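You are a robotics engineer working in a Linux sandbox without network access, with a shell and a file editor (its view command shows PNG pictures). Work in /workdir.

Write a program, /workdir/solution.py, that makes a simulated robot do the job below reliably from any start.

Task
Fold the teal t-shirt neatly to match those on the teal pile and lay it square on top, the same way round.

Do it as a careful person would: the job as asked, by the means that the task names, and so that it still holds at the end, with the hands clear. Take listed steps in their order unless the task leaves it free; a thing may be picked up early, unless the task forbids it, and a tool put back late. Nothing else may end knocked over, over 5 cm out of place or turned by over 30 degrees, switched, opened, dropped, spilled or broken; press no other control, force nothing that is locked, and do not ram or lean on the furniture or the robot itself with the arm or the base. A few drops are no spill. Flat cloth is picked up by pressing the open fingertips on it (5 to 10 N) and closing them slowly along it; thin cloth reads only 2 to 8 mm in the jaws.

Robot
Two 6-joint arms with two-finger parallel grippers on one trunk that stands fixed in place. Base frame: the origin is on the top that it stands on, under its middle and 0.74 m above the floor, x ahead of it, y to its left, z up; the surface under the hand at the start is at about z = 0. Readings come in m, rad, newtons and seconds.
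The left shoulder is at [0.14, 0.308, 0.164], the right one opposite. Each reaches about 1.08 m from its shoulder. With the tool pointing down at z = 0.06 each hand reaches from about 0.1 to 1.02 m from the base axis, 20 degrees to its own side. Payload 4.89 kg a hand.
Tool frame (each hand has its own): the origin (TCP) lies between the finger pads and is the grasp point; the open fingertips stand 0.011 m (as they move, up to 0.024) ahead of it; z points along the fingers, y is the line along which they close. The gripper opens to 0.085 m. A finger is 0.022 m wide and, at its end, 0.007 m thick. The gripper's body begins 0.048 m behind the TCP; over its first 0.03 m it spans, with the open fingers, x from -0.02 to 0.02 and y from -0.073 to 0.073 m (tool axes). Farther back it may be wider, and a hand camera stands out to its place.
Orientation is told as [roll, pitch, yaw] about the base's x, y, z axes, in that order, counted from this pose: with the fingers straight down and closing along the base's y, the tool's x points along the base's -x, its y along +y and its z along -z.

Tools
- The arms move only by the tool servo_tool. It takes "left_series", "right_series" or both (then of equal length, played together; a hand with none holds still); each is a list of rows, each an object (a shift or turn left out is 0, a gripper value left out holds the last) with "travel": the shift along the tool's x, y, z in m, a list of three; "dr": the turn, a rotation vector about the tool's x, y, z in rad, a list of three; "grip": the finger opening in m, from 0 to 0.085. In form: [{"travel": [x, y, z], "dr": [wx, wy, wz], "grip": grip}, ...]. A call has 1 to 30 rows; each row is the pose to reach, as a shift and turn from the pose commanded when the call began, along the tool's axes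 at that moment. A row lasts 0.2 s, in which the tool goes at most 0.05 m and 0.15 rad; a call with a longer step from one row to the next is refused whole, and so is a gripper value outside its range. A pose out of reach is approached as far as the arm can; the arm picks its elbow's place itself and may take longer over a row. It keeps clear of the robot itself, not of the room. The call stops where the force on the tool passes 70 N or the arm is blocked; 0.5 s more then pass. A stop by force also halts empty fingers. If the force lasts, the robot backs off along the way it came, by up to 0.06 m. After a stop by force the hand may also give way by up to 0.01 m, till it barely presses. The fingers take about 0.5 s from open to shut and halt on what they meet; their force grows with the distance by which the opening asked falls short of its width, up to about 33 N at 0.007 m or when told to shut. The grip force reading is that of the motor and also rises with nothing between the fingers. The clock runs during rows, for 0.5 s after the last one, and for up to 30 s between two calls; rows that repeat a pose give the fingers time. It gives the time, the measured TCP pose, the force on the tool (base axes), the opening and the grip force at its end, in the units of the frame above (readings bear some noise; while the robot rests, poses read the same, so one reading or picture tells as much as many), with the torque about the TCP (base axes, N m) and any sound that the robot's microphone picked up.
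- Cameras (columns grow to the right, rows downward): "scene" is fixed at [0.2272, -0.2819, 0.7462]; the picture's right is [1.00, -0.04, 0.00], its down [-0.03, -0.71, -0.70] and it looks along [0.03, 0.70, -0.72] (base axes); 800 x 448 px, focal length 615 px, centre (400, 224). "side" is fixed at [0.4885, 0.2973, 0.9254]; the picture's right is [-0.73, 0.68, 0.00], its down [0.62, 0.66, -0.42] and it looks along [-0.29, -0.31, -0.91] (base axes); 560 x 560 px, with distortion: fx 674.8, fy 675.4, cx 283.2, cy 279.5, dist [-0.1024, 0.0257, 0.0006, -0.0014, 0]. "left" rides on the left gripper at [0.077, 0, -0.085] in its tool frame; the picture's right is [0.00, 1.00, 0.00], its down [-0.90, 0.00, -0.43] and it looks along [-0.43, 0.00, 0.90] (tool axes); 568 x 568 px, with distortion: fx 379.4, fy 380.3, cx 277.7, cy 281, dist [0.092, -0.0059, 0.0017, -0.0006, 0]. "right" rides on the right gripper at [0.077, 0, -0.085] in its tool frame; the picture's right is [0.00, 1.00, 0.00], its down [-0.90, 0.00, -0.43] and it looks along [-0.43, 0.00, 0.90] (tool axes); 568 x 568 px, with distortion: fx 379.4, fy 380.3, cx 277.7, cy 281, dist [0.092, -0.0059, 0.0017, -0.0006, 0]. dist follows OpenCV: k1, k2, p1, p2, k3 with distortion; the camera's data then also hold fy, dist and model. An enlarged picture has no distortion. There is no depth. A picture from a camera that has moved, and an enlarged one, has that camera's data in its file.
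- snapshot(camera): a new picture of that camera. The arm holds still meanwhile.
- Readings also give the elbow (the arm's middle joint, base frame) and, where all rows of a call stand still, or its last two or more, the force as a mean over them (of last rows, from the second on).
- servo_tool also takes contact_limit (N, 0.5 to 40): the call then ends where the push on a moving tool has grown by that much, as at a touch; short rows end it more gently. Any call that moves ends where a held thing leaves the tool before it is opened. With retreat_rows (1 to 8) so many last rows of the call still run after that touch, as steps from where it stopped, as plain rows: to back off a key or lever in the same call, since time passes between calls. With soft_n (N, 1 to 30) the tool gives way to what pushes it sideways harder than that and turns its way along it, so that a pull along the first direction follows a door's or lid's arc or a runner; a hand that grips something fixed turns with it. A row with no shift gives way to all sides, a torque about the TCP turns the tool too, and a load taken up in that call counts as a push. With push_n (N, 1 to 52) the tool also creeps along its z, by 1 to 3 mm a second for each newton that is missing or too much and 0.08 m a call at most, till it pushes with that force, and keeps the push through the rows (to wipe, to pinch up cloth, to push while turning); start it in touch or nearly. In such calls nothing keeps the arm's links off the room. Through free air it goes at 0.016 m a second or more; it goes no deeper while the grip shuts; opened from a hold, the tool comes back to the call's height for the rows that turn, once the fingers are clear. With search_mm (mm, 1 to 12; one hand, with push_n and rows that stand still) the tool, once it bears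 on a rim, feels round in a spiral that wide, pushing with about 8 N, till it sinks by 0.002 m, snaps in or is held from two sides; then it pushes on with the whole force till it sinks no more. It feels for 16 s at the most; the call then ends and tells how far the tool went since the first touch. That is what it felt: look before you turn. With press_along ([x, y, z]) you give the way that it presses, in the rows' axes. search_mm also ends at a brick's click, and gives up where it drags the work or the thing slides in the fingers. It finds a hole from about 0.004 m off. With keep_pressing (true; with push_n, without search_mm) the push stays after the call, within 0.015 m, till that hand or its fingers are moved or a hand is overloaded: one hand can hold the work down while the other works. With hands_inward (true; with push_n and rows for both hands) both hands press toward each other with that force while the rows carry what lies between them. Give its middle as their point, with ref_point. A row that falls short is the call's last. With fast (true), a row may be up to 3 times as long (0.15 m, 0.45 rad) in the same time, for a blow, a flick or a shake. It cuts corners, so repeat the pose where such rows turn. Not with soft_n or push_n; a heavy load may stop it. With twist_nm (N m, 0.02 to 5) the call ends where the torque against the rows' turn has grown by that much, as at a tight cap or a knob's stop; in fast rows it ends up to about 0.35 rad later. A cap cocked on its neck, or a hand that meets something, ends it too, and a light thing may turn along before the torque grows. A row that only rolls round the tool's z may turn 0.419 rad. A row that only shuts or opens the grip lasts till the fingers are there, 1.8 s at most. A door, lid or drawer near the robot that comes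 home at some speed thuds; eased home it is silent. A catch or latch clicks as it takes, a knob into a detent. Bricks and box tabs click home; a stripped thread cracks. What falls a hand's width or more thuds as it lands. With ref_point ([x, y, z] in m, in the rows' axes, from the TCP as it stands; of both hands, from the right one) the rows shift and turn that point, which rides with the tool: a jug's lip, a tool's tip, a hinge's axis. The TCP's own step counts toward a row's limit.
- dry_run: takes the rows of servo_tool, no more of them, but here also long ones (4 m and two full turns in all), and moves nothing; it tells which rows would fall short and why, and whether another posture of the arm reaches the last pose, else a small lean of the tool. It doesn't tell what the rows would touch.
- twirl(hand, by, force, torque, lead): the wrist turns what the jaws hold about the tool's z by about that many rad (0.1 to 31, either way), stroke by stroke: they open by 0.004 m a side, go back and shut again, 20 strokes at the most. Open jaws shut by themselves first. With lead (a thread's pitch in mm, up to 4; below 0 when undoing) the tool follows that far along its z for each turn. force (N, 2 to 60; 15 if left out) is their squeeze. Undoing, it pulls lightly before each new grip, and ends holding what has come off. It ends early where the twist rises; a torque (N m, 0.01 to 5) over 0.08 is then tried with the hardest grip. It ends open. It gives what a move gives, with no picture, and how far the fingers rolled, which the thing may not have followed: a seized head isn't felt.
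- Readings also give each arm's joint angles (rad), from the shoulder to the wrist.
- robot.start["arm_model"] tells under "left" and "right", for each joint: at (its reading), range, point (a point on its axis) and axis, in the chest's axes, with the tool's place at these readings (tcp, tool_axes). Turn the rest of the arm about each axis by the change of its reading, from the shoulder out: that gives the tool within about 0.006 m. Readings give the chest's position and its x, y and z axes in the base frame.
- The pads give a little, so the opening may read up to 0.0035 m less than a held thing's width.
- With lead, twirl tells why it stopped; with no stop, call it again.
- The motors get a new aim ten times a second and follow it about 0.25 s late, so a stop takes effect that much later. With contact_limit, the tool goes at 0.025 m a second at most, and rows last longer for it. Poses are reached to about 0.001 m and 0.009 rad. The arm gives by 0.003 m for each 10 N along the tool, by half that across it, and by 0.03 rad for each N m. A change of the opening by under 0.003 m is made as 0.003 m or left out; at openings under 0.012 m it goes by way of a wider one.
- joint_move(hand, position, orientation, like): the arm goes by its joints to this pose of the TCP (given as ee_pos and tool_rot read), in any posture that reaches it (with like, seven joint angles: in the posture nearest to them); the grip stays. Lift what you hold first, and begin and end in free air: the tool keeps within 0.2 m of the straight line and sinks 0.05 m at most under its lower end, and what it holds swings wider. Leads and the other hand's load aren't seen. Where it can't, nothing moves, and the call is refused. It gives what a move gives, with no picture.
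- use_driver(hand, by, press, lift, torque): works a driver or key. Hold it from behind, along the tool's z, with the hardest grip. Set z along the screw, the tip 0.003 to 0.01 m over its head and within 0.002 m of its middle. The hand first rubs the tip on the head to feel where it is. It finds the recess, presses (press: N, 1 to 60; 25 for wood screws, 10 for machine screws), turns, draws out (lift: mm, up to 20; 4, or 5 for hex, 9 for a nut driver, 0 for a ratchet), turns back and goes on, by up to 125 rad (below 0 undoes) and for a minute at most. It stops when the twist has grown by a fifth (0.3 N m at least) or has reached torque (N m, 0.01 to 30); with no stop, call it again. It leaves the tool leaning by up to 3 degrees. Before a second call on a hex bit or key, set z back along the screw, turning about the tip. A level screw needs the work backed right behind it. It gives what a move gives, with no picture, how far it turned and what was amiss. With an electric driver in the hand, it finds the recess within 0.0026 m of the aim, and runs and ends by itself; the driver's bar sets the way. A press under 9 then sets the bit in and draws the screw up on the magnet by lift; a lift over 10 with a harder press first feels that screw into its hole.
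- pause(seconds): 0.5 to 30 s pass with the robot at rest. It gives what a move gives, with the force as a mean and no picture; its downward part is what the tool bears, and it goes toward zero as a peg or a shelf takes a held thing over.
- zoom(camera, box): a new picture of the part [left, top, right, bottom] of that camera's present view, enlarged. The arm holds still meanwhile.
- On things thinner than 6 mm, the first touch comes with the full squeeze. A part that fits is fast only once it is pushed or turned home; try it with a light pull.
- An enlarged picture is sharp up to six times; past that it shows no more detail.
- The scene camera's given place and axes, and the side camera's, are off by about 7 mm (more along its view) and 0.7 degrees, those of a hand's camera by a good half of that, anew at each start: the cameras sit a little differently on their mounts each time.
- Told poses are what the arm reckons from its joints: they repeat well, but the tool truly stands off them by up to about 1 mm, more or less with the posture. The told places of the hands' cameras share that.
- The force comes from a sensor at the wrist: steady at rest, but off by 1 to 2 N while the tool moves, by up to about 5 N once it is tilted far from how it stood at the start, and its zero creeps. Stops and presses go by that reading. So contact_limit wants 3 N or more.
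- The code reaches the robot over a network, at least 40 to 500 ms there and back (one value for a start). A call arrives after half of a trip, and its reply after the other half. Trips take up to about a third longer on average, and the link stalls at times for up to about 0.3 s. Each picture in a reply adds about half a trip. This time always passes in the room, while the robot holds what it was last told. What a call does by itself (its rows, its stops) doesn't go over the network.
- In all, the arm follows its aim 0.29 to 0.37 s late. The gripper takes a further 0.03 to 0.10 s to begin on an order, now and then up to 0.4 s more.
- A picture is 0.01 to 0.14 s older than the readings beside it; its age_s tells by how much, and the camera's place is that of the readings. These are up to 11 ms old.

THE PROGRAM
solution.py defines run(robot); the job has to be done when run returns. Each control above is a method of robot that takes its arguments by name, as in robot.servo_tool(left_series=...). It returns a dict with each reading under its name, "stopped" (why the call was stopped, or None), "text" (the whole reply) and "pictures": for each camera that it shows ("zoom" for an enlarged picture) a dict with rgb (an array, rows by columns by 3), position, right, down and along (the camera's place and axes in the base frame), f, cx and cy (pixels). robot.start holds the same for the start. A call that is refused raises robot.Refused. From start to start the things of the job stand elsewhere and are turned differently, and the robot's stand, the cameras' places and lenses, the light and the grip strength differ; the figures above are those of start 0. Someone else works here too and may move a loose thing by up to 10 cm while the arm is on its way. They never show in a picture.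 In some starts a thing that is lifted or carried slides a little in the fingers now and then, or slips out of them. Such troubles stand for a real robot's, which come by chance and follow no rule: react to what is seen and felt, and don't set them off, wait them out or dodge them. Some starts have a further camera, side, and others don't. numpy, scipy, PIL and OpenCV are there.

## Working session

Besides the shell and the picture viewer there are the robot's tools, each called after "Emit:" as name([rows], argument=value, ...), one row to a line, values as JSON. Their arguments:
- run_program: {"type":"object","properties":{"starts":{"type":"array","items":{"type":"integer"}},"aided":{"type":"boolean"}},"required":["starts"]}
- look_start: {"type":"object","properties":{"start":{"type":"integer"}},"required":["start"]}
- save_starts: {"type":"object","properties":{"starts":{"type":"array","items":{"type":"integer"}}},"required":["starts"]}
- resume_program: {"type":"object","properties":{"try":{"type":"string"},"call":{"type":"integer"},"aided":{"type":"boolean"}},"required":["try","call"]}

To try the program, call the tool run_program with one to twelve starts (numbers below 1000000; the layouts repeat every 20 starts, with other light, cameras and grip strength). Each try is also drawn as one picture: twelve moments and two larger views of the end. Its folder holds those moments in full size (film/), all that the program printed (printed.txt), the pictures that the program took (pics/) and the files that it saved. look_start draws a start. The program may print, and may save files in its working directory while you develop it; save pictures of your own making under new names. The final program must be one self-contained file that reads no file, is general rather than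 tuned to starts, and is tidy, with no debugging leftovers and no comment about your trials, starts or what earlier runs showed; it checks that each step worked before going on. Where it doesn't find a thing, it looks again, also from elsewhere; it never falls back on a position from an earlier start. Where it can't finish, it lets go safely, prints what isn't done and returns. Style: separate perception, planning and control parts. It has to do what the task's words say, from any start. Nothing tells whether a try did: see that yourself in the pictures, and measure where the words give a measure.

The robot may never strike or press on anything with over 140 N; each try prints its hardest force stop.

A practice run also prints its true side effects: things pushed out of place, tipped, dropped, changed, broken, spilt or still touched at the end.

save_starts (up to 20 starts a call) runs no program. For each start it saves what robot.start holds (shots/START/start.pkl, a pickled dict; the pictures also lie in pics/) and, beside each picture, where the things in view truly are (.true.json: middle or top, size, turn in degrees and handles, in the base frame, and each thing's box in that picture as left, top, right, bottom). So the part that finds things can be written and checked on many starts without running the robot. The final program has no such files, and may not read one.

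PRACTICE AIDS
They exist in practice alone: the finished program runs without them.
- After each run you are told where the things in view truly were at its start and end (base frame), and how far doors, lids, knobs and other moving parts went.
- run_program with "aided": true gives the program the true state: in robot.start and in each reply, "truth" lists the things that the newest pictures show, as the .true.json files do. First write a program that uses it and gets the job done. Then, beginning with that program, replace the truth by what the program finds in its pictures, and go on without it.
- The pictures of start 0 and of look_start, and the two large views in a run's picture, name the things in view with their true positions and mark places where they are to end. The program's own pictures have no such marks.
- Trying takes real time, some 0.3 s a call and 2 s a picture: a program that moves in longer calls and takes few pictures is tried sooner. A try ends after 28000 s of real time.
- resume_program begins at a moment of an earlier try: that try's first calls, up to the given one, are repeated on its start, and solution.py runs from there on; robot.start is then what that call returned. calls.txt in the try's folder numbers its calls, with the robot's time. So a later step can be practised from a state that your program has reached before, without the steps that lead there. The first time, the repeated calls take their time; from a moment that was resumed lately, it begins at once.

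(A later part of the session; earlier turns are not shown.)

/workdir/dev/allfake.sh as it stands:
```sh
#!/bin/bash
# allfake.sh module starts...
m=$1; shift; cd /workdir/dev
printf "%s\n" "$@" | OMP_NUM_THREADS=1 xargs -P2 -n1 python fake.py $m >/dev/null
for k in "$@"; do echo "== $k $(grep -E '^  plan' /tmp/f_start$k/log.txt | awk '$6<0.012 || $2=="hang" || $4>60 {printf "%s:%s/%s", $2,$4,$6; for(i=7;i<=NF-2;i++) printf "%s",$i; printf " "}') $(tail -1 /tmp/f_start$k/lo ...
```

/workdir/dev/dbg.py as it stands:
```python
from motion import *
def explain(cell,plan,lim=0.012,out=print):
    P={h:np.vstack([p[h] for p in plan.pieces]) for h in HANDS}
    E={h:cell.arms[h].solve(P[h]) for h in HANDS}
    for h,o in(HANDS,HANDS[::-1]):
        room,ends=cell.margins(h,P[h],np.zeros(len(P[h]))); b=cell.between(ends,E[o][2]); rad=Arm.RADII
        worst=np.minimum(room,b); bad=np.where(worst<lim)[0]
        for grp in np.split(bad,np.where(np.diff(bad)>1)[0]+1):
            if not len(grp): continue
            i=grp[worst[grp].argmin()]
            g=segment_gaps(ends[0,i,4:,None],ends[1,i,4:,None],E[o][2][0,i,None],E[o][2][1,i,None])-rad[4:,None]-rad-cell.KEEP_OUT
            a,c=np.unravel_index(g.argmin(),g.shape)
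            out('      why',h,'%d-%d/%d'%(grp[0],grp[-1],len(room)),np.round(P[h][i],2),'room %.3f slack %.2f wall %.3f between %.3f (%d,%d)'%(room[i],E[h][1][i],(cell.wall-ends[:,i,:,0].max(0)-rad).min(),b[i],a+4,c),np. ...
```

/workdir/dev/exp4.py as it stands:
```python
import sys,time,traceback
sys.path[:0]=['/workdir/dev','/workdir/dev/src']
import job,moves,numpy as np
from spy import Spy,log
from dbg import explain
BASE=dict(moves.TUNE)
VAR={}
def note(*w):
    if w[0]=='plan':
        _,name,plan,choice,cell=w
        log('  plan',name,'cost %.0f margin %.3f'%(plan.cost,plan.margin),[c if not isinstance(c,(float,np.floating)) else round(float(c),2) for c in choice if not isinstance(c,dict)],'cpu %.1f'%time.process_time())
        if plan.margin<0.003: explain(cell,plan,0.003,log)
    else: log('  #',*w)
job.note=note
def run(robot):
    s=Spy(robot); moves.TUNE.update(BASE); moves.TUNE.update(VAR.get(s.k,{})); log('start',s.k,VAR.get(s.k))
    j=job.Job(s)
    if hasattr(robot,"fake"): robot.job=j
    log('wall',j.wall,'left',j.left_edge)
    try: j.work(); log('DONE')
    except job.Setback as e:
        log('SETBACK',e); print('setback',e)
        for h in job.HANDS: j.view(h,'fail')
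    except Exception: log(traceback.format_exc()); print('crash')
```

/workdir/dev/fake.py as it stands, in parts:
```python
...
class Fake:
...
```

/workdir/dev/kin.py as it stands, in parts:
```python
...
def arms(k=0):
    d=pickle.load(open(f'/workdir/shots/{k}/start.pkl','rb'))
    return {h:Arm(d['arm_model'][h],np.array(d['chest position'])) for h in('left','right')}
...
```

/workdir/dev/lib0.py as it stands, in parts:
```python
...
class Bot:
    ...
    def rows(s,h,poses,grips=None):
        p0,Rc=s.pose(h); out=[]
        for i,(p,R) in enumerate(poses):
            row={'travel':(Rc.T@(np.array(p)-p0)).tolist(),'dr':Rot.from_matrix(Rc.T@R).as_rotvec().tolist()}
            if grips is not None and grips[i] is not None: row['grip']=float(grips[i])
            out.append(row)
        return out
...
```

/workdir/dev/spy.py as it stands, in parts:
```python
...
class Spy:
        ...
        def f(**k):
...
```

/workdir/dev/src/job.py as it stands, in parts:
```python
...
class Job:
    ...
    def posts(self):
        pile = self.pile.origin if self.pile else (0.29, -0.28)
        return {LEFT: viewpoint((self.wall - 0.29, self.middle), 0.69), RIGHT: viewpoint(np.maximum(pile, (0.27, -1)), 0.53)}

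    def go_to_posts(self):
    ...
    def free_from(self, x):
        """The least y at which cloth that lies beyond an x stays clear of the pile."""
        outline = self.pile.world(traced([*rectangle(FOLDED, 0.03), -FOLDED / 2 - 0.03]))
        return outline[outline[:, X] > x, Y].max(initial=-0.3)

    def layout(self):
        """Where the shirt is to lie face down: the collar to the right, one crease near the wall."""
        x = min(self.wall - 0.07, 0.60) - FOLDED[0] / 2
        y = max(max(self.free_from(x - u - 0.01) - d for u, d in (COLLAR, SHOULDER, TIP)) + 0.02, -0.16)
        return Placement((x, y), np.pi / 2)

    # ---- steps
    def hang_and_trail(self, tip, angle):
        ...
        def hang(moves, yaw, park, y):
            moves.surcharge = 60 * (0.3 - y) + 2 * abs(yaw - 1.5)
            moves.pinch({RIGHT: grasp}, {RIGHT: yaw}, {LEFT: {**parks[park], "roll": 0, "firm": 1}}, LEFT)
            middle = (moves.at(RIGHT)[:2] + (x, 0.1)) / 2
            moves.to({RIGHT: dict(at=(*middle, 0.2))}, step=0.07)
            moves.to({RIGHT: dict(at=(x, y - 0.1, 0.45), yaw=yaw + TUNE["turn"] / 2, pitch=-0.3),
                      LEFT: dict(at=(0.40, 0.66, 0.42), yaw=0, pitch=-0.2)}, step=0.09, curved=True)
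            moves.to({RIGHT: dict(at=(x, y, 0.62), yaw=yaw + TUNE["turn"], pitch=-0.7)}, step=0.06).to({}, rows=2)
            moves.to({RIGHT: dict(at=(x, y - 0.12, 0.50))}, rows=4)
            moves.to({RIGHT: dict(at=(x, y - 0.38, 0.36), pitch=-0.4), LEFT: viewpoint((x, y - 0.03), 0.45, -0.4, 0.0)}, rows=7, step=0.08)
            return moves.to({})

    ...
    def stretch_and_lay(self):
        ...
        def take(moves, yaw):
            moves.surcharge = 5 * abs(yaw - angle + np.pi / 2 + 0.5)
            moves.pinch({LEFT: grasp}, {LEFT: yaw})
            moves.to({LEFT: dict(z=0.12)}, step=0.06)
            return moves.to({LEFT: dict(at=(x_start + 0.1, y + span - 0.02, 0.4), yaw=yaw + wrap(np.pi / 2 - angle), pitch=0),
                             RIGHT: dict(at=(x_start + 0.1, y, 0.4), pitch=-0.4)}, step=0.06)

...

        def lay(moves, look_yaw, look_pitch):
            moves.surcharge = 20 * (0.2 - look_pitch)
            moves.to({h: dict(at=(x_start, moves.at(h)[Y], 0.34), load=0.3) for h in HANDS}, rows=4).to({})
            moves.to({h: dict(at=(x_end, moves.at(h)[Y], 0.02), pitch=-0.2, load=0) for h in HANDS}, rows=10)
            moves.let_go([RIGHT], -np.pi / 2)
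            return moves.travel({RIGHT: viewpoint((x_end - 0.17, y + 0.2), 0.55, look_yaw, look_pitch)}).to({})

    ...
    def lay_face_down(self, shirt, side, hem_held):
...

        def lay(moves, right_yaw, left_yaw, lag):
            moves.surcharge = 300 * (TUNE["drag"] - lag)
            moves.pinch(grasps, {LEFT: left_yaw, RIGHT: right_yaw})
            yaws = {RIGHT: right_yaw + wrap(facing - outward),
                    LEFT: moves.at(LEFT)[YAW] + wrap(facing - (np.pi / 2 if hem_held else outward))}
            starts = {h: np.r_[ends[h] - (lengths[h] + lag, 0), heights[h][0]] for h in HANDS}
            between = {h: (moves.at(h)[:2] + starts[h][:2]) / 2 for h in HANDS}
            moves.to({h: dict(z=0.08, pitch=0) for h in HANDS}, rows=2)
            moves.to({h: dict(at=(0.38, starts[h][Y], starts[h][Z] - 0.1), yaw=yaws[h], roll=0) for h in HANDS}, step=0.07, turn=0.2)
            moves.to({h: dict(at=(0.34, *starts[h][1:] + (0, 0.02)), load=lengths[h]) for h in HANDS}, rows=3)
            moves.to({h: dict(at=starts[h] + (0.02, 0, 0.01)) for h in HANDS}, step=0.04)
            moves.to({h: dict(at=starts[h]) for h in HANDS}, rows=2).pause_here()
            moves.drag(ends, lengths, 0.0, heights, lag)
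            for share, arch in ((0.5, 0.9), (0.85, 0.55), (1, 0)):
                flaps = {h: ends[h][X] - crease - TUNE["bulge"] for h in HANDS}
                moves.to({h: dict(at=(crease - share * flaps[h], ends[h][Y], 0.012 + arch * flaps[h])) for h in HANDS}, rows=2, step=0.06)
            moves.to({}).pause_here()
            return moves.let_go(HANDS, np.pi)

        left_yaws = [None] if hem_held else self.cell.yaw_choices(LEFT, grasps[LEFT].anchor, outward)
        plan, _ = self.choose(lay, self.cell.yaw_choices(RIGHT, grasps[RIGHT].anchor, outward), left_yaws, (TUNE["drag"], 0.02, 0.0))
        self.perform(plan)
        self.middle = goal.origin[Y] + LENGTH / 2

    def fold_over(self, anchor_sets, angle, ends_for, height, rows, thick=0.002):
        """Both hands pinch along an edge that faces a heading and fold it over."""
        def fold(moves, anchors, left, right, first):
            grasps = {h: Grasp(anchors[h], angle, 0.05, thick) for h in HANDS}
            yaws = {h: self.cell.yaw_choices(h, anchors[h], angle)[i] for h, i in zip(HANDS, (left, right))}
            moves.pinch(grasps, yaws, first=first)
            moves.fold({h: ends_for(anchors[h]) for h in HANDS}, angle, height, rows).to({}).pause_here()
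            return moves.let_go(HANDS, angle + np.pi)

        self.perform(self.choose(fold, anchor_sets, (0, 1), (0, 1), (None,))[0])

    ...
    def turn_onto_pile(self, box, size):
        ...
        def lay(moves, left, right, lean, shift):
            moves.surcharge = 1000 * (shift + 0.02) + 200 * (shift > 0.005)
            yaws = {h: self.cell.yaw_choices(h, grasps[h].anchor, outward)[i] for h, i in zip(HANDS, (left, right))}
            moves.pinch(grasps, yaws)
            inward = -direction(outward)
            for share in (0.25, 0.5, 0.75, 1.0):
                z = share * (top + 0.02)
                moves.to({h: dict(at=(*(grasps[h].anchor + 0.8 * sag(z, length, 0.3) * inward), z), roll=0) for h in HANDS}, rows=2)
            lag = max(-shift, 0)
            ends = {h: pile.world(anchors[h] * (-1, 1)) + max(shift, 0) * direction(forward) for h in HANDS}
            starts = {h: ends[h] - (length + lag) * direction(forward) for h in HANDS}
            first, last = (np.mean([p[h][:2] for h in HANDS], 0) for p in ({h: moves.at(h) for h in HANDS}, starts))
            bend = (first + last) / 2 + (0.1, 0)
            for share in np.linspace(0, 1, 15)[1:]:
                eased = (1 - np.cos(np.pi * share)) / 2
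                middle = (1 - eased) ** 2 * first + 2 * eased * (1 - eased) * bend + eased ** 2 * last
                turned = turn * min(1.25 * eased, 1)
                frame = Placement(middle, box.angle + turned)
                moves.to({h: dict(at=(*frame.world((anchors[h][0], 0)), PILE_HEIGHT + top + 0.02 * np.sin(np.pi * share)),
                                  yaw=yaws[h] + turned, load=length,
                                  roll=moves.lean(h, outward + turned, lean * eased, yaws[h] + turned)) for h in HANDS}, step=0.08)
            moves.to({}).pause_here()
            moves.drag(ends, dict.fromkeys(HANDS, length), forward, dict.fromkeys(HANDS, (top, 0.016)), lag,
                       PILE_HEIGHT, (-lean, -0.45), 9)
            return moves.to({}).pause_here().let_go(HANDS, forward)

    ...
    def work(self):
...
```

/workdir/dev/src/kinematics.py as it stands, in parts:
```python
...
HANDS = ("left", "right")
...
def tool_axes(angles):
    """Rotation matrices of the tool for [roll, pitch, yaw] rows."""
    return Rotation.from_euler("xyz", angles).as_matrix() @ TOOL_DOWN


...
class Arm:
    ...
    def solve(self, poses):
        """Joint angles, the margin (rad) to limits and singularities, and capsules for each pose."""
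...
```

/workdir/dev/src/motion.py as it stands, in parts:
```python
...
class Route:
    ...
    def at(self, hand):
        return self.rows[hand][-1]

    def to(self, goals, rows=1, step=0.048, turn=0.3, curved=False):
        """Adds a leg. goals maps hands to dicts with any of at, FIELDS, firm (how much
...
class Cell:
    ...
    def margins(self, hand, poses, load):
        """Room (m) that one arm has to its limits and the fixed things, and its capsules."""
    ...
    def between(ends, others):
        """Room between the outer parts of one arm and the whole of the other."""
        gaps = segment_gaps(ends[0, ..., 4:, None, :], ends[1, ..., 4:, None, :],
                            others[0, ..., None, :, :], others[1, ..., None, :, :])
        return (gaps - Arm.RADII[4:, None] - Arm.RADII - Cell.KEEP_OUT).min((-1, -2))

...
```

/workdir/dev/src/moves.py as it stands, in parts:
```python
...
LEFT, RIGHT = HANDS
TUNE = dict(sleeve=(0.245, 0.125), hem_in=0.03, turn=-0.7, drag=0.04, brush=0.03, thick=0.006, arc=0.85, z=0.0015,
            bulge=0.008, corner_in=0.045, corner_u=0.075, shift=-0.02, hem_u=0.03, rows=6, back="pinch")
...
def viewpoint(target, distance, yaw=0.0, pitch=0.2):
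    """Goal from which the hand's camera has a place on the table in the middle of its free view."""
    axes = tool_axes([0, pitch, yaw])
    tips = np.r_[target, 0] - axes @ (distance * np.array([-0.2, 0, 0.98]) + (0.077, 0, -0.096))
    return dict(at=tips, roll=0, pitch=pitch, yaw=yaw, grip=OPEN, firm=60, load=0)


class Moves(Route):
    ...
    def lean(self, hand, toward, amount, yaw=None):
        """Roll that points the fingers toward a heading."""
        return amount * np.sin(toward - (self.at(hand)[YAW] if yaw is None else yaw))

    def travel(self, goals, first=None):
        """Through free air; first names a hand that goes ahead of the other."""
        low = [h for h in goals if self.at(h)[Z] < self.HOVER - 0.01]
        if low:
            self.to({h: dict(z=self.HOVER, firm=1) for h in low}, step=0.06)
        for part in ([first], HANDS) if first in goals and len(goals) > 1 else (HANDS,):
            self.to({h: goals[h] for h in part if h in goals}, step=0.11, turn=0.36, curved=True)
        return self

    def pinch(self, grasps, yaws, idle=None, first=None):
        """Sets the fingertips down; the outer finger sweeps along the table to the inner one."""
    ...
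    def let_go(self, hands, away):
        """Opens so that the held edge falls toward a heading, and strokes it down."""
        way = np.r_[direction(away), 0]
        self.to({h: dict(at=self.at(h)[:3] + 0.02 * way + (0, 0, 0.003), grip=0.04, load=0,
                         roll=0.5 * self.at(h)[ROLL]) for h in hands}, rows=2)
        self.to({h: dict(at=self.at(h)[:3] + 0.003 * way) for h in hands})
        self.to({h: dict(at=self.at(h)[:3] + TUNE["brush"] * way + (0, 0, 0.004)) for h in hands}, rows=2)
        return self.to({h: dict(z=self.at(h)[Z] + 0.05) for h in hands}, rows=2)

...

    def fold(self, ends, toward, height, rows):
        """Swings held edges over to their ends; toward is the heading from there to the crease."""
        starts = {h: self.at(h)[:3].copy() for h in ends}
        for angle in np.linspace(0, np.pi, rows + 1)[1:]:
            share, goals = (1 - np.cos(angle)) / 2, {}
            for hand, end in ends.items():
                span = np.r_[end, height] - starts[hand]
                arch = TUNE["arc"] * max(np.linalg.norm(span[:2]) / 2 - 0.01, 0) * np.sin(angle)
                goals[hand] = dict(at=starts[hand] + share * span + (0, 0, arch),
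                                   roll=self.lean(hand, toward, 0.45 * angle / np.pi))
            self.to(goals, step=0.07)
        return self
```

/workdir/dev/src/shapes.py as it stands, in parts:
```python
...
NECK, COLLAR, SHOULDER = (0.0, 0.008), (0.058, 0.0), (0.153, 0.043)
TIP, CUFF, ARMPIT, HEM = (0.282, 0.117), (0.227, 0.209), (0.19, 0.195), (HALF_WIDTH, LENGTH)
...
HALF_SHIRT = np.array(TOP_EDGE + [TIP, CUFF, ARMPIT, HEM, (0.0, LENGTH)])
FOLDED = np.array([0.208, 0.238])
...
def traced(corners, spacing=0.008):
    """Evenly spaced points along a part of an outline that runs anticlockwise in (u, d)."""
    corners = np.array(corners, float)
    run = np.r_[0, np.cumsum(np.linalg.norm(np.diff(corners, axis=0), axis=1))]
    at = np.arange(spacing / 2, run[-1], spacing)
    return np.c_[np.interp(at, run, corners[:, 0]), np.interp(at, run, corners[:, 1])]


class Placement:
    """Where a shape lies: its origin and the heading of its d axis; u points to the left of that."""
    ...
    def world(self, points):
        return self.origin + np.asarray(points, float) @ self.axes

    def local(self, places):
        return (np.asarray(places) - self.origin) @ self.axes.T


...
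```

View /workdir/dev/v.png

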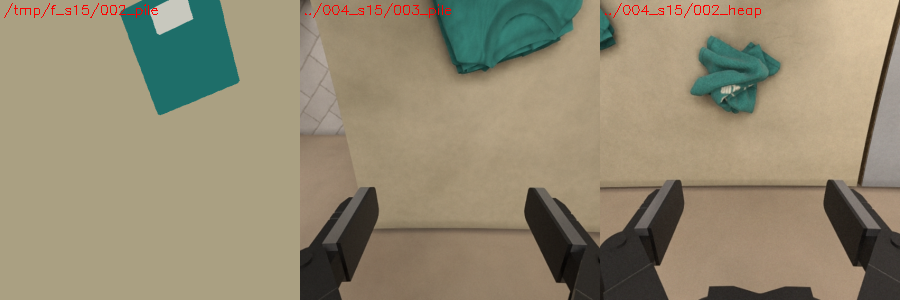

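```bash
cd /workdir/dev; python - <<'E'
j=open('src/job.py').read()
j=j.replace('''        pile = self.pile.origin if self.pile else (0.29, -0.28)
        return {LEFT: viewpoint((self.wall - 0.29, self.middle), 0.69), RIGHT: viewpoint(np.maximum(pile, (0.27, -1)), 0.53)}
''','''        pile, distance = (self.pile.origin, 0.53) if self.pile else ((0.24, -0.28), 0.62)
        return {LEFT: viewpoint((self.wall - 0.29, self.middle), 0.69),
                RIGHT: viewpoint(pile, distance, pitch=round(np.clip(0.2 + (0.31 - pile[X]) / distance, 0.2, 0.5), 1))}
''')
j=j.replace('''        x = min(self.wall - 0.07, 0.60) - FOLDED[0] / 2
        y = max(max(self.free_from(x - u - 0.01) - d for u, d in (COLLAR, SHOULDER, TIP)) + 0.02, -0.16)
        return Placement((x, y), np.pi / 2)
''','''        return self.beside_pile(Placement((min(self.wall - 0.07, 0.62) - FOLDED[0] / 2, -0.12), np.pi / 2), HALF_SHIRT)

    def beside_pile(self, shirt, outline, margin=0.025):
        """Moves a placement to the left till an outline is clear of the pile."""
        while (np.abs(self.pile.local(shirt.world(traced(outline)))) < FOLDED / 2 + margin).all(1).any():
            shirt = Placement(shirt.origin + (0, 0.005), shirt.angle)
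        return shirt
''')
j=j.replace('''        def lay(moves, look_yaw, look_pitch):
            moves.surcharge = 20 * (0.2 - look_pitch)
''','''        def lay(moves, look_yaw, look_pitch):
            moves.surcharge = 20 * (0.2 - look_pitch)
''')
j=j.replace('''RIGHT: dict(at=(x_start + 0.1, y, 0.4), pitch=-0.4)}''','''RIGHT: dict(at=(x_start + 0.1, y, 0.4), pitch=-0.4, yaw=0.7)}''')
j=j.replace('''        def lay(moves, right_yaw, left_yaw, lag):
            moves.surcharge = 300 * (TUNE["drag"] - lag)
            moves.pinch(grasps, {LEFT: left_yaw, RIGHT: right_yaw})
''','''        def lay(moves, right_yaw, left_yaw, lag):
            moves.surcharge = 300 * (TUNE["drag"] - lag)
            moves.pinch(grasps, {LEFT: left_yaw, RIGHT: right_yaw}, {LEFT: dict(roll=moves.lean(LEFT, -np.pi / 2, 0.4))})
''')
j=j.replace('''        def fold(moves, anchors, left, right, first):
''','''        def fold(moves, anchors, left, right, lean):
            moves.surcharge = 50 * (0.45 - lean)
''').replace('moves.pinch(grasps, yaws, first=first)','moves.pinch(grasps, yaws)').replace('angle, height, rows).to({})','angle, height, rows, lean).to({})').replace('(0, 1), (0, 1), (None,))[0])','(0, 1), (0, 1), (0.45, 0.25, 0.1))[0])')
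open('src/job.py','w').write(j)
m=open('src/moves.py').read()
m=m.replace('def fold(self, ends, toward, height, rows):','def fold(self, ends, toward, height, rows, lean):').replace('0.45 * angle / np.pi','lean * angle / np.pi')
m=m.replace('''        low = [h for h in goals if self.at(h)[Z] < self.HOVER - 0.01]''','''        low = [h for h in goals if self.at(h)[Z] < self.HOVER - 0.01 and "at" in goals[h]]''')
m=m.replace('''        self.to({h: dict(at=self.at(h)[:3] + 0.02 * way + (0, 0, 0.003), grip=0.04, load=0,
                         roll=0.5 * self.at(h)[ROLL]) for h in hands}, rows=2)''','''        self.to({h: dict(at=self.at(h)[:3] + 0.02 * way + (0, 0, 0.003), grip=0.04, load=0,
                         roll=0.3 * self.at(h)[ROLL]) for h in hands}, rows=2)''')
m=m.replace('''TUNE["brush"] * way + (0, 0, 0.004)) for h in hands}, rows=2)''','''TUNE["brush"] * way + (0, 0, 0.004), roll=0) for h in hands}, rows=2)''')
open('src/moves.py','w').write(m)
E
time ./allfake.sh exp4 0 1 3 5 6 8 10 11 12 13 15 16 17 19
```

```text
== 0 hang:28/0.022[1.98,2,0.28] lay:27/0.009[0.65,None,0.04] lay:46/0.010[1,1,0.7,-0.02]  DONE
== 1 hang:24/0.025[1.38,1,0.28] lay:27/0.009[0.65,None,0.04] lay:85/0.002[1,1,0.7,0]  DONE
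== 3 hang:25/0.022[1.15,1,0.28] lay:30/0.009[0.65,None,0.04] fold:164/0.005[0,0,0.25]  DONE
== 5 hang:23/0.025[1.37,1,0.28] lay:30/0.009[0.65,None,0.04] fold:97/0.007[0,0,0.45] lay:319/0.011[1,1,0.7,0.04] pull:1073/-0.029[0,2,0]  [44 snaps] 0s fail
why left 30-35/36 [0.16, -0.38, 0.08, 0.0, 1.2, 1.5, 0.04] room 0.016 slack 0.11 wall 0.295 between -0.028 (9,0) [1.14, 0.92, 1.72, 3.8, 1.11, 2.95]
== 6 hang:25/0.025[2.01,1,0.28] fold:76/0.003[0,0,0.45] lay:43/0.011[1,1,0.4,-0.02]  DONE
why right 6-6/41 [0.43, 0.45, 0.13, -0.03, -0.6, 0.0, 0.05] room 0.008 slack 0.05 wall 0.287 between 0.003 (6,2) [1.16, 1.27, 0.26, 1.76, 2.13, 1.1]
== 8 hang:32/0.024[2.06,2,0.28] lay:27/0.009[0.65,None,0.04] lay:45/0.011[1,1,0.4,-0.02]  DONE
== 10 hang:27/0.024[1.78,2,0.28] lay:206/-0.002[0.65,None,0.04] fold:486/-0.012[0,0,0.45]  [30 snaps] 0s fail
why right 4-4/70 [0.28, 0.33, 0.13, -0.01, 0.5, 0.65, 0.05] room 0.014 slack 0.09 wall 0.141 between -0.002 (10,2) [1.06, 1.14, 0.3, 0.97, 1.39, 0.36]
why right 5-10/40 [0.38, 0.43, 0.13, -0.03, -0.5, 0.0, 0.05] room 0.035 slack 0.42 wall 0.230 between -0.012 (6,2) [1.19, 1.12, 0.5, 1.79, 2.04, 1.15]
== 11 hang:26/0.026[2.05,2,0.28] lay:27/0.009[0.65,None,0.04] lay:52/0.008[1,1,0.4,-0.02]  DONE
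== 12 hang:24/0.026[1.14,1,0.28] lay:29/0.009[0.65,None,0.04] fold:79/0.009[0,0,0.45] lay:80/0.008[1,1,0.7,0]  DONE
== 13 hang:25/0.027[1.72,2,0.28] lay:27/0.009[0.65,None,0.04] lay:52/0.009[1,1,0.7,-0.02]  DONE
== 15 hang:24/0.025[1.88,1,0.28] lay:57/0.010[1,1,0.4,-0.02]  DONE
== 16 hang:25/0.024[1.22,1,0.28] lay:29/0.009[0.65,None,0.04] fold:99/0.008[0,0,0.45]  DONE
== 17 hang:24/0.024[1.36,1,0.28]  DONE
== 19 hang:25/0.025[1.15,1,0.28] fold:40/0.010[0,0,0.45]  DONE
real	1m44.552s
user	3m16.972s
sys	0m2.999s
```

```bash
cd /workdir/dev; for k in 15 1 0 2; do echo == $k; grep -A12 "# packet" /tmp/f_start$k/log.txt | grep servo | sed 's/F\[0,0,0\]//g' | cut -c1-170 | head -6; done; grep -h "t=" /tmp/f_start2/log.txt | tail -1 | cut -c1-50; grep -h -A3 "dry" ../runs/00*/printed.txt | head -20 | cut -c1-300
```

```text
== 15
[36 servo] 0s n8 sim 2.4 t=80.4 l [0.438,-0.109,0.048] [0.1,-0.2,-0.0]  o0.065 r [0.594,-0.109,0.048] [0.1,0.2,-0.0]  o0.065
[37 servo] 0s n11 sim 3.0 t=83.4 l [0.436,-0.079,0.041] [0.2,-0.2,-0.0]  o0.004 r [0.596,-0.079,0.041] [0.2,0.2,-0.0]  o0.004
[38 servo] 0s n23 sim 5.4 t=88.8 l [0.033,-0.173,0.274] [-0.4,-0.4,-1.2]  o0.004 r [0.089,-0.314,0.274] [-0.4,-0.3,-1.2]  o0.004
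[39 servo] 0s n10 sim 2.8 t=91.6 l [0.233,-0.1,0.078] [-0.5,-0.1,-1.2]  o0.004 r [0.293,-0.249,0.079] [-0.4,0.4,-1.2]  o0.004
[40 servo] 0s n7 sim 2.2 t=93.8 l [0.273,-0.084,0.136] [-0.0,-0.1,-1.2]  o0.04 r [0.332,-0.234,0.137] [0.0,0.4,-1.2]  o0.04
[41 servo] 0s n7 sim 2.2 t=96.0 l [0.501,0.115,0.592] [-0.0,0.0,-0.0]  o0.085 r [0.328,-0.202,0.415] [-0.0,0.4,-0.0]  o0.085
== 1
[36 servo] 0s n8 sim 2.4 t=80.8 l [0.418,-0.109,0.048] [0.1,-0.3,0.0]  o0.065 r [0.573,-0.109,0.046] [0.1,0.0,0.0]  o0.065
[37 servo] 0s n11 sim 3.0 t=83.8 l [0.416,-0.079,0.041] [0.2,-0.3,0.0]  o0.004 r [0.573,-0.079,0.039] [0.2,-0.0,0.0]  o0.004
[38 servo] 0s n23 sim 5.4 t=89.2 l [0.159,-0.236,0.27] [-0.7,-0.3,-1.2]  o0.004 r [0.214,-0.385,0.27] [-0.7,0.2,-1.2]  o0.004
[39 servo] 0s n10 sim 2.8 t=92.0 l [0.336,-0.174,0.078] [-0.5,-0.1,-1.2]  o0.004 r [0.391,-0.325,0.079] [-0.4,0.4,-1.2]  o0.004
[40 servo] 0s n7 sim 2.2 t=94.2 l [0.376,-0.159,0.136] [-0.0,-0.1,-1.2]  o0.04 r [0.431,-0.31,0.137] [0.0,0.4,-1.2]  o0.04
[41 servo] 0s n6 sim 2.0 t=96.2 l [0.44,0.115,0.593] [0.0,0.2,0.0]  o0.085 r [0.343,-0.275,0.433] [0.0,0.2,0.0]  o0.085
== 0
[36 servo] 0s n8 sim 2.4 t=82.0 l [0.426,-0.073,0.048] [0.1,-0.3,-0.0]  o0.065 r [0.581,-0.073,0.046] [0.1,0.0,-0.0]  o0.065
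[37 servo] 0s n11 sim 3.0 t=85.0 l [0.424,-0.043,0.041] [0.2,-0.3,-0.0]  o0.004 r [0.581,-0.043,0.039] [0.2,0.0,-0.0]  o0.004
[38 servo] 0s n23 sim 5.4 t=90.4 l [0.085,-0.175,0.27] [-0.7,-0.2,-1.1]  o0.004 r [0.153,-0.32,0.27] [-0.7,0.4,-1.1]  o0.004
[39 servo] 0s n10 sim 2.8 t=93.2 l [0.273,-0.088,0.078] [-0.4,-0.1,-1.1]  o0.004 r [0.341,-0.234,0.079] [-0.5,0.4,-1.1]  o0.004
[40 servo] 0s n7 sim 2.2 t=95.4 l [0.312,-0.07,0.136] [0.0,-0.1,-1.1]  o0.04 r [0.38,-0.216,0.137] [-0.0,0.4,-1.1]  o0.04
[41 servo] 0s n6 sim 2.0 t=97.4 l [0.448,0.15,0.593] [0.0,0.2,0.0]  o0.085 r [0.332,-0.193,0.426] [0.0,0.3,0.0]  o0.085
== 2
[36 servo] 0s n19 sim 4.6 t=83.6 l [0.421,-0.097,0.046] [0.1,0.0,0.0]  o0.065 r [0.576,-0.097,0.048] [-0.1,-0.3,-3.1]  o0.065
[37 servo] 0s n11 sim 3.0 t=86.6 l [0.421,-0.067,0.039] [0.2,0.0,0.0]  o0.004 r [0.578,-0.067,0.041] [-0.2,-0.3,-3.1]  o0.004
[38 servo] 0s n23 sim 5.4 t=92.0 l [0.284,-0.126,0.268] [-0.7,0.0,-2.1]  o0.004 r [0.211,-0.263,0.27] [0.7,-0.3,1.1]  o0.004
[39 servo] 0s n10 sim 2.8 t=94.8 l [0.467,-0.222,0.078] [-0.5,0.0,-2.1]  o0.004 r [0.394,-0.361,0.079] [0.5,-0.3,1.1]  o0.004
[40 servo] 0s n7 sim 2.2 t=97.0 l [0.509,-0.245,0.135] [-0.2,0.0,-2.1]  o0.04 r [0.436,-0.383,0.136] [0.2,-0.3,1.1]  o0.04
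[41 servo] 0s n8 sim 2.4 t=99.4 l [0.505,0.127,0.592] [0.0,0.1,-0.0]  o0.085 r [0.417,-0.25,0.433] [-0.0,0.2,0.0]  o0.085
[41 servo] 0s n8 sim 2.4 t=99.4 l [0.505,0.127,0.5
```

```bash
cd /workdir/dev; cat > calib.py <<'E'
"""asks dry_run about near-contact postures"""
from motion import *
import pickle
def calib(j,robot,n=40):
    rng=np.random.default_rng(robot.k); cell=j.cell; out=[]
    T=[([.53,.42,.06,0,0,0,.05],[.38,.42,.06,0,-.4,0,.05]),([.58,.43,.05,0,-.3,0,0],[.27,.33,.1,0,.3,.65,.05]),([.42,-.09,.05,0,-.2,0,.06],[.57,-.09,.05,0,.1,0,.06]),
       ([.16,-.24,.27,-.6,-.3,-1.4,0],[.18,-.39,.27,-.6,.2,-1.4,0]),([.5,.4,.6,0,-.7,0,.085],[.22,.33,.03,0,0,1.7,.05]),([.53,.3,.2,0,0,0,.0],[.38,.3,.2,0,-.3,3.1,.0])]
    while len(out)<n:
        P={h:(np.array(p,float)+rng.normal(size=7)*[.025,.025,.02,.15,.2,.15,0])[None] for h,p in zip(HANDS,T[rng.integers(len(T))])}
        M={h:cell.margins(h,P[h],np.zeros(1)) for h in HANDS}; a,b=M['left'][1],M['right'][1]
        if min(cell.arms[h].solve(P[h])[1][0] for h in HANDS)<0.1: continue
        g=min(cell.between(a,b)[0],cell.between(b,a)[0])
        if not -0.03<g<0.02: continue
        args={}
        for h,s in zip(HANDS,(1,-1)):
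            now=j.driver.poses[h]; R0=tool_axes(now[3:6]); rows=[]
            for off in ((0.05,0.2*s,0.05),(0,0,0)):
                rows.append(dict(travel=((P[h][0,:3]+off-now[:3])@R0).tolist(),dr=Rotation.from_matrix(R0.T@tool_axes(P[h][0,3:6])).as_rotvec().tolist(),grip=float(P[h][0,6])))
            args[h+'_series']=rows
        try: t=robot.r.dry_run(**args)['text']
        except Exception as e: t='EXC '+str(e)
        out.append((P,g,t))
    pickle.dump(out,open('calib.pk','wb'))
E
python - <<'E'
s=open('exp4.py').read()
s=s.replace("VAR={}","""VAR={0:dict(turn=-0.7),1:dict(turn=0.9,brush=0.0,thick=0.002),2:dict(turn=-0.7,sleeve=(0.225,0.125),thick=0.010),3:dict(turn=-2.2,sleeve=(0.205,0.115)),
 4:dict(turn=0.9,sleeve=(0.225,0.125),arc=0.7,shift=0.04,back=0.008),6:dict(turn=-2.2,brush=0.0,hem_in=0.02),7:dict(turn=0.0,sleeve=(0.205,0.115),thick=0.002,rows=4),
 9:dict(turn=-1.4,hem_in=0.04,arc=0.95,shift=0.04,back='pinch'),12:dict(turn=-0.7,sleeve=(0.205,0.115),brush=0.0,drag=0.07),15:dict(turn=0.0,thick=0.010,corner_in=0.03),
 16:dict(turn=-1.4,sleeve=(0.225,0.125),rows=4),18:dict(turn=-0.7,drag=0.07,corner_in=0.06,thick=0.004)}""")
s=s.replace("    try: j.work()","    if not hasattr(robot,'fake'):\n        from calib import calib\n        calib(j,s)\n    try: j.work()")
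open('exp4.py','w').write(s)
j=open('src/job.py').read()
j=j.replace('(TUNE["drag"], 0.02, 0.0))','(TUNE["drag"], 0.03, 0.0))')
open('src/job.py','w').write(j)
E
cat > ../solution.py <<'E'
import sys
sys.path.insert(0,'/workdir/dev')
from exp4 import run
E
WHY=2 ./allfake.sh exp4 0 1 2 3 4 6 7 9 12 15 16 18 | cut -c1-150; python - <<'E'
import sys,os,time; sys.path[:0]=['/workdir/dev','/workdir/dev/src']
import fake,job,spy,calib
os.chdir('/tmp/f_start3'); f=fake.Fake(3); f.dry_run=lambda **k:{'text':'ok'}; s=spy.Spy(f); j=job.Job(s); t=time.time(); calib.calib(j,s); print(time.time()-t)
E
```

```text
== 0 hang:28/0.022[1.98,2,0.28] lay:27/0.009[0.65,None,0.04] lay:46/0.010[1,1,0.7,-0.02]  DONE
== 1 hang:1631/-0.096[1.38,1,0.12]  [7 snaps] 0s fail
why right 34-37/50 [0.47, 0.1, 0.64, -0.02, -1.2, 2.28, 0.0] room -0.096 slack -0.64 wall -0.000 between 0.278 (9,3) [0.35, 0.74, 0.0, 0.03, 0.5, -2.3
== 2 hang:23/0.025[1.49,1,0.28]  DONE
== 3 hang:718/-0.075[1.15,1,0.12]  [7 snaps] 0s fail
why right 33-35/52 [0.44, 0.06, 0.56, -0.02, 0.6, -0.5, 0.0] room -0.075 slack -0.50 wall 0.013 between 0.255 (10,3) [0.49, 0.72, 0.0, 0.34, 1.09, 0.8
== 4 hang:27/0.025[1.07,1,0.28] lay:297/0.017[1,1,0.4,0.04]  DONE
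== 6 hang:32/0.025[2.01,1,0.2] fold:76/0.003[0,0,0.45] lay:43/0.011[1,1,0.4,-0.02]  DONE
why right 6-6/41 [0.43, 0.45, 0.13, -0.03, -0.6, 0.0, 0.05] room 0.008 slack 0.05 wall 0.287 between 0.003 (6,2) [1.16, 1.27, 0.26, 1.76, 2.13, 1.1]
== 7 hang:23/0.045[1.26,1,0.28] lay:104/0.011[1,0,0.7,0]  DONE
== 9 hang:30/0.029[1.42,2,0.2] lay:299/0.019[1,1,0.7,0.04]  DONE
== 12 hang:24/0.026[1.14,1,0.28] fold:79/0.009[0,0,0.45] lay:80/0.008[1,1,0.7,0]  DONE
== 15 hang:26/0.025[1.88,1,0.28] lay:57/0.010[1,1,0.4,-0.02]  DONE
== 16 hang:33/0.025[1.22,1,0.2] fold:87/0.008[0,0,0.45]  DONE
== 18 hang:23/0.039[1.55,1,0.28]  DONE
0.14147615432739258
```

```bash
cd /workdir/dev; python - <<'E'
import re
j=open('src/job.py').read()
j=j.replace('yaw=yaw + TUNE["turn"] / 2','yaw=(yaw + TUNE["turn"]) / 2').replace('yaw=yaw + TUNE["turn"], pitch=-0.7','yaw=TUNE["turn"], pitch=-0.7')
j=j.replace('RIGHT: dict(at=(x, y - 0.12, 0.50))}','RIGHT: dict(at=(x, y - 0.12, 0.50), yaw=TUNE.get("turn2", TUNE["turn"]))}')
open('src/job.py','w').write(j)
s=open('exp4.py').read()
for k,v in {0:'0.8',1:'1.5,turn2=2.0',2:'0.8',3:'0.1,turn2=-0.6',4:'1.5',6:'0.1,turn2=-0.6',7:'1.5,turn2=2.0',9:'0.1',12:'0.8',15:'1.5',16:'0.1',18:'0.8'}.items():
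    s=re.sub(r'([{, ])%d:dict\(turn=-?[\d.]+'%k,r'\g<1>%d:dict(turn=%s'%(k,v),s)
open('exp4.py','w').write(s)
E
WHY=1 ./allfake.sh exp4 0 1 3 4 6 7 9 15 16 | cut -c1-150
```

```text
== 0 hang:28/0.022[1.98,2,0.28] lay:27/0.009[0.65,None,0.04] lay:46/0.010[1,1,0.7,-0.02]  DONE
== 1 hang:24/0.025[1.38,1,0.28] lay:27/0.009[0.65,None,0.04] lay:80/0.002[1,1,0.7,0]  DONE
== 3 hang:30/0.022[1.15,1,0.2] fold:164/0.005[0,0,0.25]  DONE
== 4 hang:24/0.025[1.07,1,0.28] lay:297/0.017[1,1,0.4,0.04]  DONE
== 6 hang:30/0.022[2.01,1,0.2] fold:76/0.003[0,0,0.45] lay:43/0.011[1,1,0.4,-0.02]  DONE
why right 6-6/41 [0.43, 0.45, 0.13, -0.03, -0.6, 0.0, 0.05] room 0.008 slack 0.05 wall 0.287 between 0.003 (6,2) [1.16, 1.27, 0.26, 1.76, 2.13, 1.1]
== 7 hang:23/0.037[1.26,1,0.28] lay:104/0.011[1,0,0.7,0]  DONE
== 9 hang:30/0.021[1.42,2,0.2] lay:299/0.019[1,1,0.7,0.04]  DONE
== 15 hang:24/0.025[1.88,1,0.28] lay:57/0.010[1,1,0.4,-0.02]  DONE
== 16 hang:29/0.025[1.22,1,0.2] fold:87/0.008[0,0,0.45]  DONE
```

Emit:
run_program(starts=[0,1,2,3,4,6,7,9,12,15,16,18], aided=true)

```text
start 0: the program ran to its end; ended at 125 s after 42 calls; force stops 0; side effects: none; picture: runs/005_start0/film.png
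truly, at the start (base frame, m): teal t-shirt middle [0.268, 0.213, 0.026], its own corners (two of the hem, then the upper outer ends) [[0.223, 0.173, 0.006], [0.233, 0.226, 0.002], [0.288, 0.184, 0.001], [0.22, 0.351, 0.007]], the middle of its top edge [0.294, 0.262, 0.002], 20% lying open; folded teal t-shirt middle [0.231, -0.193, 0.031], turned -65.0 degrees; folded teal t-shirt middle [0.244, -0.195, 0.01], turned -68.0 degrees
truly, at the end (base frame, m): teal t-shirt middle [0.292, -0.175, 0.047], its own corners (two of the hem, then the upper outer ends) [[0.269, -0.083, 0.073], [0.321, -0.228, 0.074], [0.338, -0.104, 0.053], [0.358, -0.139, 0.008]], the middle of its top edge [0.446, -0.142, 0.006], 29% lying open; folded teal t-shirt middle [0.231, -0.193, 0.031], turned -65.0 degrees; folded teal t-shirt middle [0.244, -0.195, 0.01], turned -68.0 degrees

start 1: the program ran to its end; ended at 60 s after 24 calls; force stops 0; side effects: none; picture: runs/005_start1/film.png
truly, at the start (base frame, m): teal t-shirt middle [0.298, 0.238, 0.026], its own corners (two of the hem, then the upper outer ends) [[0.24, 0.224, 0.006], [0.273, 0.266, 0.002], [0.302, 0.204, 0.001], [0.317, 0.383, 0.007]], the middle of its top edge [0.343, 0.27, 0.002], 21% lying open; folded teal t-shirt middle [0.285, -0.275, 0.031], turned -70.0 degrees
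truly, at the end (base frame, m): teal t-shirt middle [0.478, 0.126, 0.01], its own corners (two of the hem, then the upper outer ends) [[0.449, 0.36, 0.002], [0.531, 0.328, 0.015], [0.424, 0.005, 0.018], [0.25, 0.039, 0.001]], the middle of its top edge [0.503, -0.039, 0.002], 56% lying open; folded teal t-shirt middle [0.285, -0.275, 0.031], turned -70.0 degrees; folded teal t-shirt middle [0.298, -0.274, 0.01], turned -72.0 degrees
setback not half folded

start 2: the program ran to its end; ended at 62 s after 24 calls; force stops 0; side effects: none; picture: runs/005_start2/film.png
truly, at the start (base frame, m): teal t-shirt middle [0.361, 0.224, 0.026], its own corners (two of the hem, then the upper outer ends) [[0.306, 0.203, 0.006], [0.334, 0.249, 0.002], [0.37, 0.19, 0.001], [0.365, 0.37, 0.007]], the middle of its top edge [0.403, 0.261, 0.002], 20% lying open; folded teal t-shirt middle [0.359, -0.25, 0.031], turned -118.0 degrees; folded teal t-shirt middle [0.364, -0.257, 0.01], turned -121.0 degrees
truly, at the end (base frame, m): teal t-shirt middle [0.503, 0.129, 0.008], its own corners (two of the hem, then the upper outer ends) [[0.475, 0.364, 0.002], [0.515, 0.347, 0.007], [0.498, -0.011, 0.007], [0.258, 0.043, 0.001]], the middle of its top edge [0.519, -0.069, 0.002], 61% lying open; folded teal t-shirt middle [0.359, -0.25, 0.031], turned -118.0 degrees; folded teal t-shirt middle [0.364, -0.257, 0.01], turned -121.0 degrees
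setback not half folded

start 3: the program ran to its end; ended at 117 s after 42 calls; force stops 0; side effects: none; picture: runs/005_start3/film.png
truly, at the start (base frame, m): teal t-shirt middle [0.242, 0.289, 0.026], its own corners (two of the hem, then the upper outer ends) [[0.183, 0.288, 0.006], [0.225, 0.322, 0.002], [0.239, 0.254, 0.001], [0.295, 0.425, 0.007]], the middle of its top edge [0.294, 0.31, 0.002], 21% lying open
truly, at the end (base frame, m): teal t-shirt middle [0.301, -0.2, 0.041], its own corners (two of the hem, then the upper outer ends) [[0.338, -0.173, 0.076], [0.357, -0.288, 0.056], [0.358, -0.12, 0.038], [0.304, -0.078, 0.002]], the middle of its top edge [0.427, -0.101, 0.005], 32% lying open; folded teal t-shirt middle [0.276, -0.252, 0.031], turned -80.0 degrees; folded teal t-shirt middle [0.29, -0.25, 0.01], turned -82.0 degrees

start 4: the program ran to its end; ended at 123 s after 47 calls; force stops 0; side effects: none; picture: runs/005_start4/film.png
truly, at the start (base frame, m): teal t-shirt middle [0.344, 0.246, 0.026], its own corners (two of the hem, then the upper outer ends) [[0.284, 0.247, 0.006], [0.328, 0.279, 0.002], [0.34, 0.211, 0.001], [0.402, 0.38, 0.007]], the middle of its top edge [0.396, 0.265, 0.002], 20% lying open; folded teal t-shirt middle [0.31, -0.231, 0.031], turned -91.0 degrees; folded teal t-shirt middle [0.32, -0.241, 0.01], turned -94.0 degrees
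truly, at the end (base frame, m): teal t-shirt middle [0.384, -0.171, 0.04], its own corners (two of the hem, then the upper outer ends) [[0.444, -0.155, 0.063], [0.389, -0.317, 0.055], [0.42, -0.088, 0.031], [0.441, -0.107, 0.012]], the middle of its top edge [0.469, -0.141, 0.002], 28% lying open; folded teal t-shirt middle [0.31, -0.231, 0.031], turned -91.0 degrees; folded teal t-shirt middle [0.32, -0.241, 0.01], turned -94.0 degrees

start 6: the program ran to its end; ended at 127 s after 42 calls; force stops 0; side effects: none; picture: runs/005_start6/film.png
truly, at the start (base frame, m): teal t-shirt middle [0.351, 0.257, 0.026], its own corners (two of the hem, then the upper outer ends) [[0.309, 0.215, 0.006], [0.316, 0.269, 0.002], [0.373, 0.23, 0.001], [0.296, 0.392, 0.007]], the middle of its top edge [0.374, 0.308, 0.002], 20% lying open; folded teal t-shirt middle [0.297, -0.156, 0.031], turned -64.0 degrees; folded teal t-shirt middle [0.309, -0.158, 0.01], turned -66.0 degrees
truly, at the end (base frame, m): teal t-shirt middle [0.268, -0.193, 0.061], its own corners (two of the hem, then the upper outer ends) [[0.34, -0.062, 0.047], [0.377, -0.193, 0.046], [0.273, -0.231, 0.089], [0.249, -0.157, 0.059]], the middle of its top edge [0.324, -0.237, 0.069], 28% lying open; folded teal t-shirt middle [0.297, -0.156, 0.031], turned -64.0 degrees; folded teal t-shirt middle [0.309, -0.158, 0.01], turned -66.0 degrees

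start 7: the program ran to its end; ended at 64 s after 24 calls; force stops 0; side effects: none; picture: runs/005_start7/film.png
truly, at the start (base frame, m): teal t-shirt middle [0.272, 0.033, 0.026], its own corners (two of the hem, then the upper outer ends) [[0.213, 0.025, 0.006], [0.25, 0.063, 0.002], [0.273, -0.002, 0.001], [0.307, 0.175, 0.007]], the middle of its top edge [0.32, 0.06, 0.002], 21% lying open; folded teal t-shirt middle [0.317, -0.326, 0.031], turned -72.0 degrees
truly, at the end (base frame, m): teal t-shirt middle [0.509, 0.107, 0.007], its own corners (two of the hem, then the upper outer ends) [[0.494, 0.27, 0.002], [0.545, 0.339, 0.012], [0.522, -0.014, 0.006], [0.268, 0.011, 0.002]], the middle of its top edge [0.526, -0.102, 0.002], 61% lying open; folded teal t-shirt middle [0.317, -0.326, 0.031], turned -72.0 degrees; folded teal t-shirt middle [0.33, -0.323, 0.01], turned -75.0 degrees
setback not half folded

start 9: the program ran to its end; ended at 20 s after 11 calls; force stops 0; side effects: club tee is still touched; picture: runs/005_start9/film.png
truly, at the start (base frame, m): teal t-shirt middle [0.271, 0.184, 0.026], its own corners (two of the hem, then the upper outer ends) [[0.213, 0.169, 0.006], [0.245, 0.212, 0.002], [0.276, 0.15, 0.001], [0.289, 0.329, 0.007]], the middle of its top edge [0.315, 0.217, 0.002], 20% lying open
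truly, at the end (base frame, m): teal t-shirt middle [0.442, -0.182, 0.194], its own corners (two of the hem, then the upper outer ends) [[0.398, -0.166, 0.174], [0.379, -0.17, 0.077], [0.462, -0.22, 0.001], [0.445, -0.094, 0.153]], the middle of its top edge [0.473, -0.178, 0.09], 11% lying open; folded teal t-shirt middle [0.318, -0.351, 0.031], turned -117.0 degrees; folded teal t-shirt middle [0.323, -0.358, 0.01], turned -120.0 degrees
setback the shirt is not in view

start 12: the program ran to its end; ended at 94 s after 37 calls; force stops 0; side effects: none; picture: runs/005_start12/film.png
truly, at the start (base frame, m): teal t-shirt middle [0.233, 0.065, 0.026], its own corners (two of the hem, then the upper outer ends) [[0.173, 0.062, 0.006], [0.214, 0.097, 0.002], [0.23, 0.03, 0.001], [0.282, 0.202, 0.007]], the middle of its top edge [0.283, 0.087, 0.002], 20% lying open
truly, at the end (base frame, m): teal t-shirt middle [0.452, 0.011, 0.014], its own corners (two of the hem, then the upper outer ends) [[0.389, -0.104, 0.007], [0.461, -0.108, 0.011], [0.451, -0.022, 0.009], [0.385, -0.011, 0.014]], the middle of its top edge [0.438, -0.099, 0.002], 26% lying open; folded teal t-shirt middle [0.341, -0.41, 0.031], turned -103.0 degrees; folded teal t-shirt middle [0.348, -0.423, 0.01], turned -106.0 degrees
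setback no room for the arms

start 15: the program ran to its end; ended at 57 s after 24 calls; force stops 0; side effects: none; picture: runs/005_start15/film.png
truly, at the start (base frame, m): teal t-shirt middle [0.361, 0.245, 0.026], its own corners (two of the hem, then the upper outer ends) [[0.312, 0.211, 0.006], [0.328, 0.263, 0.002], [0.378, 0.214, 0.001], [0.33, 0.388, 0.007]], the middle of its top edge [0.393, 0.291, 0.002], 20% lying open
truly, at the end (base frame, m): teal t-shirt middle [0.478, 0.128, 0.009], its own corners (two of the hem, then the upper outer ends) [[0.389, 0.361, 0.007], [0.541, 0.326, 0.03], [0.452, -0.005, 0.015], [0.257, 0.056, 0.001]], the middle of its top edge [0.477, -0.06, 0.005], 61% lying open; folded teal t-shirt middle [0.185, -0.202, 0.031], turned -68.0 degrees; folded teal t-shirt middle [0.198, -0.202, 0.01], turned -71.0 degrees
setback not half folded

start 16: the program ran to its end; ended at 92 s after 37 calls; force stops 0; side effects: none; picture: runs/005_start16/film.png
truly, at the start (base frame, m): teal t-shirt middle [0.247, 0.272, 0.026], its own corners (two of the hem, then the upper outer ends) [[0.188, 0.266, 0.006], [0.227, 0.303, 0.002], [0.247, 0.237, 0.001], [0.288, 0.412, 0.007]], the middle of its top edge [0.297, 0.297, 0.002], 20% lying open
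truly, at the end (base frame, m): teal t-shirt middle [0.484, 0.024, 0.016], its own corners (two of the hem, then the upper outer ends) [[0.429, -0.096, 0.023], [0.537, -0.078, 0.009], [0.472, -0.011, 0.004], [0.476, 0.018, 0.029]], the middle of its top edge [0.495, -0.093, 0.002], 26% lying open; folded teal t-shirt middle [0.285, -0.274, 0.031], turned -64.0 degrees; folded teal t-shirt middle [0.298, -0.276, 0.01], turned -66.0 degrees
setback no room for the arms

start 18: the program ran to its end; ended at 121 s after 42 calls; force stops 0; side effects: none; picture: runs/005_start18/film.png
truly, at the start (base frame, m): teal t-shirt middle [0.268, 0.044, 0.026], its own corners (two of the hem, then the upper outer ends) [[0.212, 0.023, 0.006], [0.241, 0.069, 0.002], [0.277, 0.01, 0.001], [0.273, 0.19, 0.007]], the middle of its top edge [0.31, 0.08, 0.002], 20% lying open; folded teal t-shirt middle [0.422, -0.403, 0.031], turned -62.0 degrees
truly, at the end (base frame, m): teal t-shirt middle [0.4, -0.334, 0.045], its own corners (two of the hem, then the upper outer ends) [[0.49, -0.318, 0.06], [0.532, -0.392, 0.057], [0.416, -0.245, 0.027], [0.309, -0.298, 0.04]], the middle of its top edge [0.392, -0.227, 0.016], 27% lying open; folded teal t-shirt middle [0.422, -0.403, 0.031], turned -62.0 degrees; folded teal t-shirt middle [0.435, -0.405, 0.01], turned -65.0 degrees
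```

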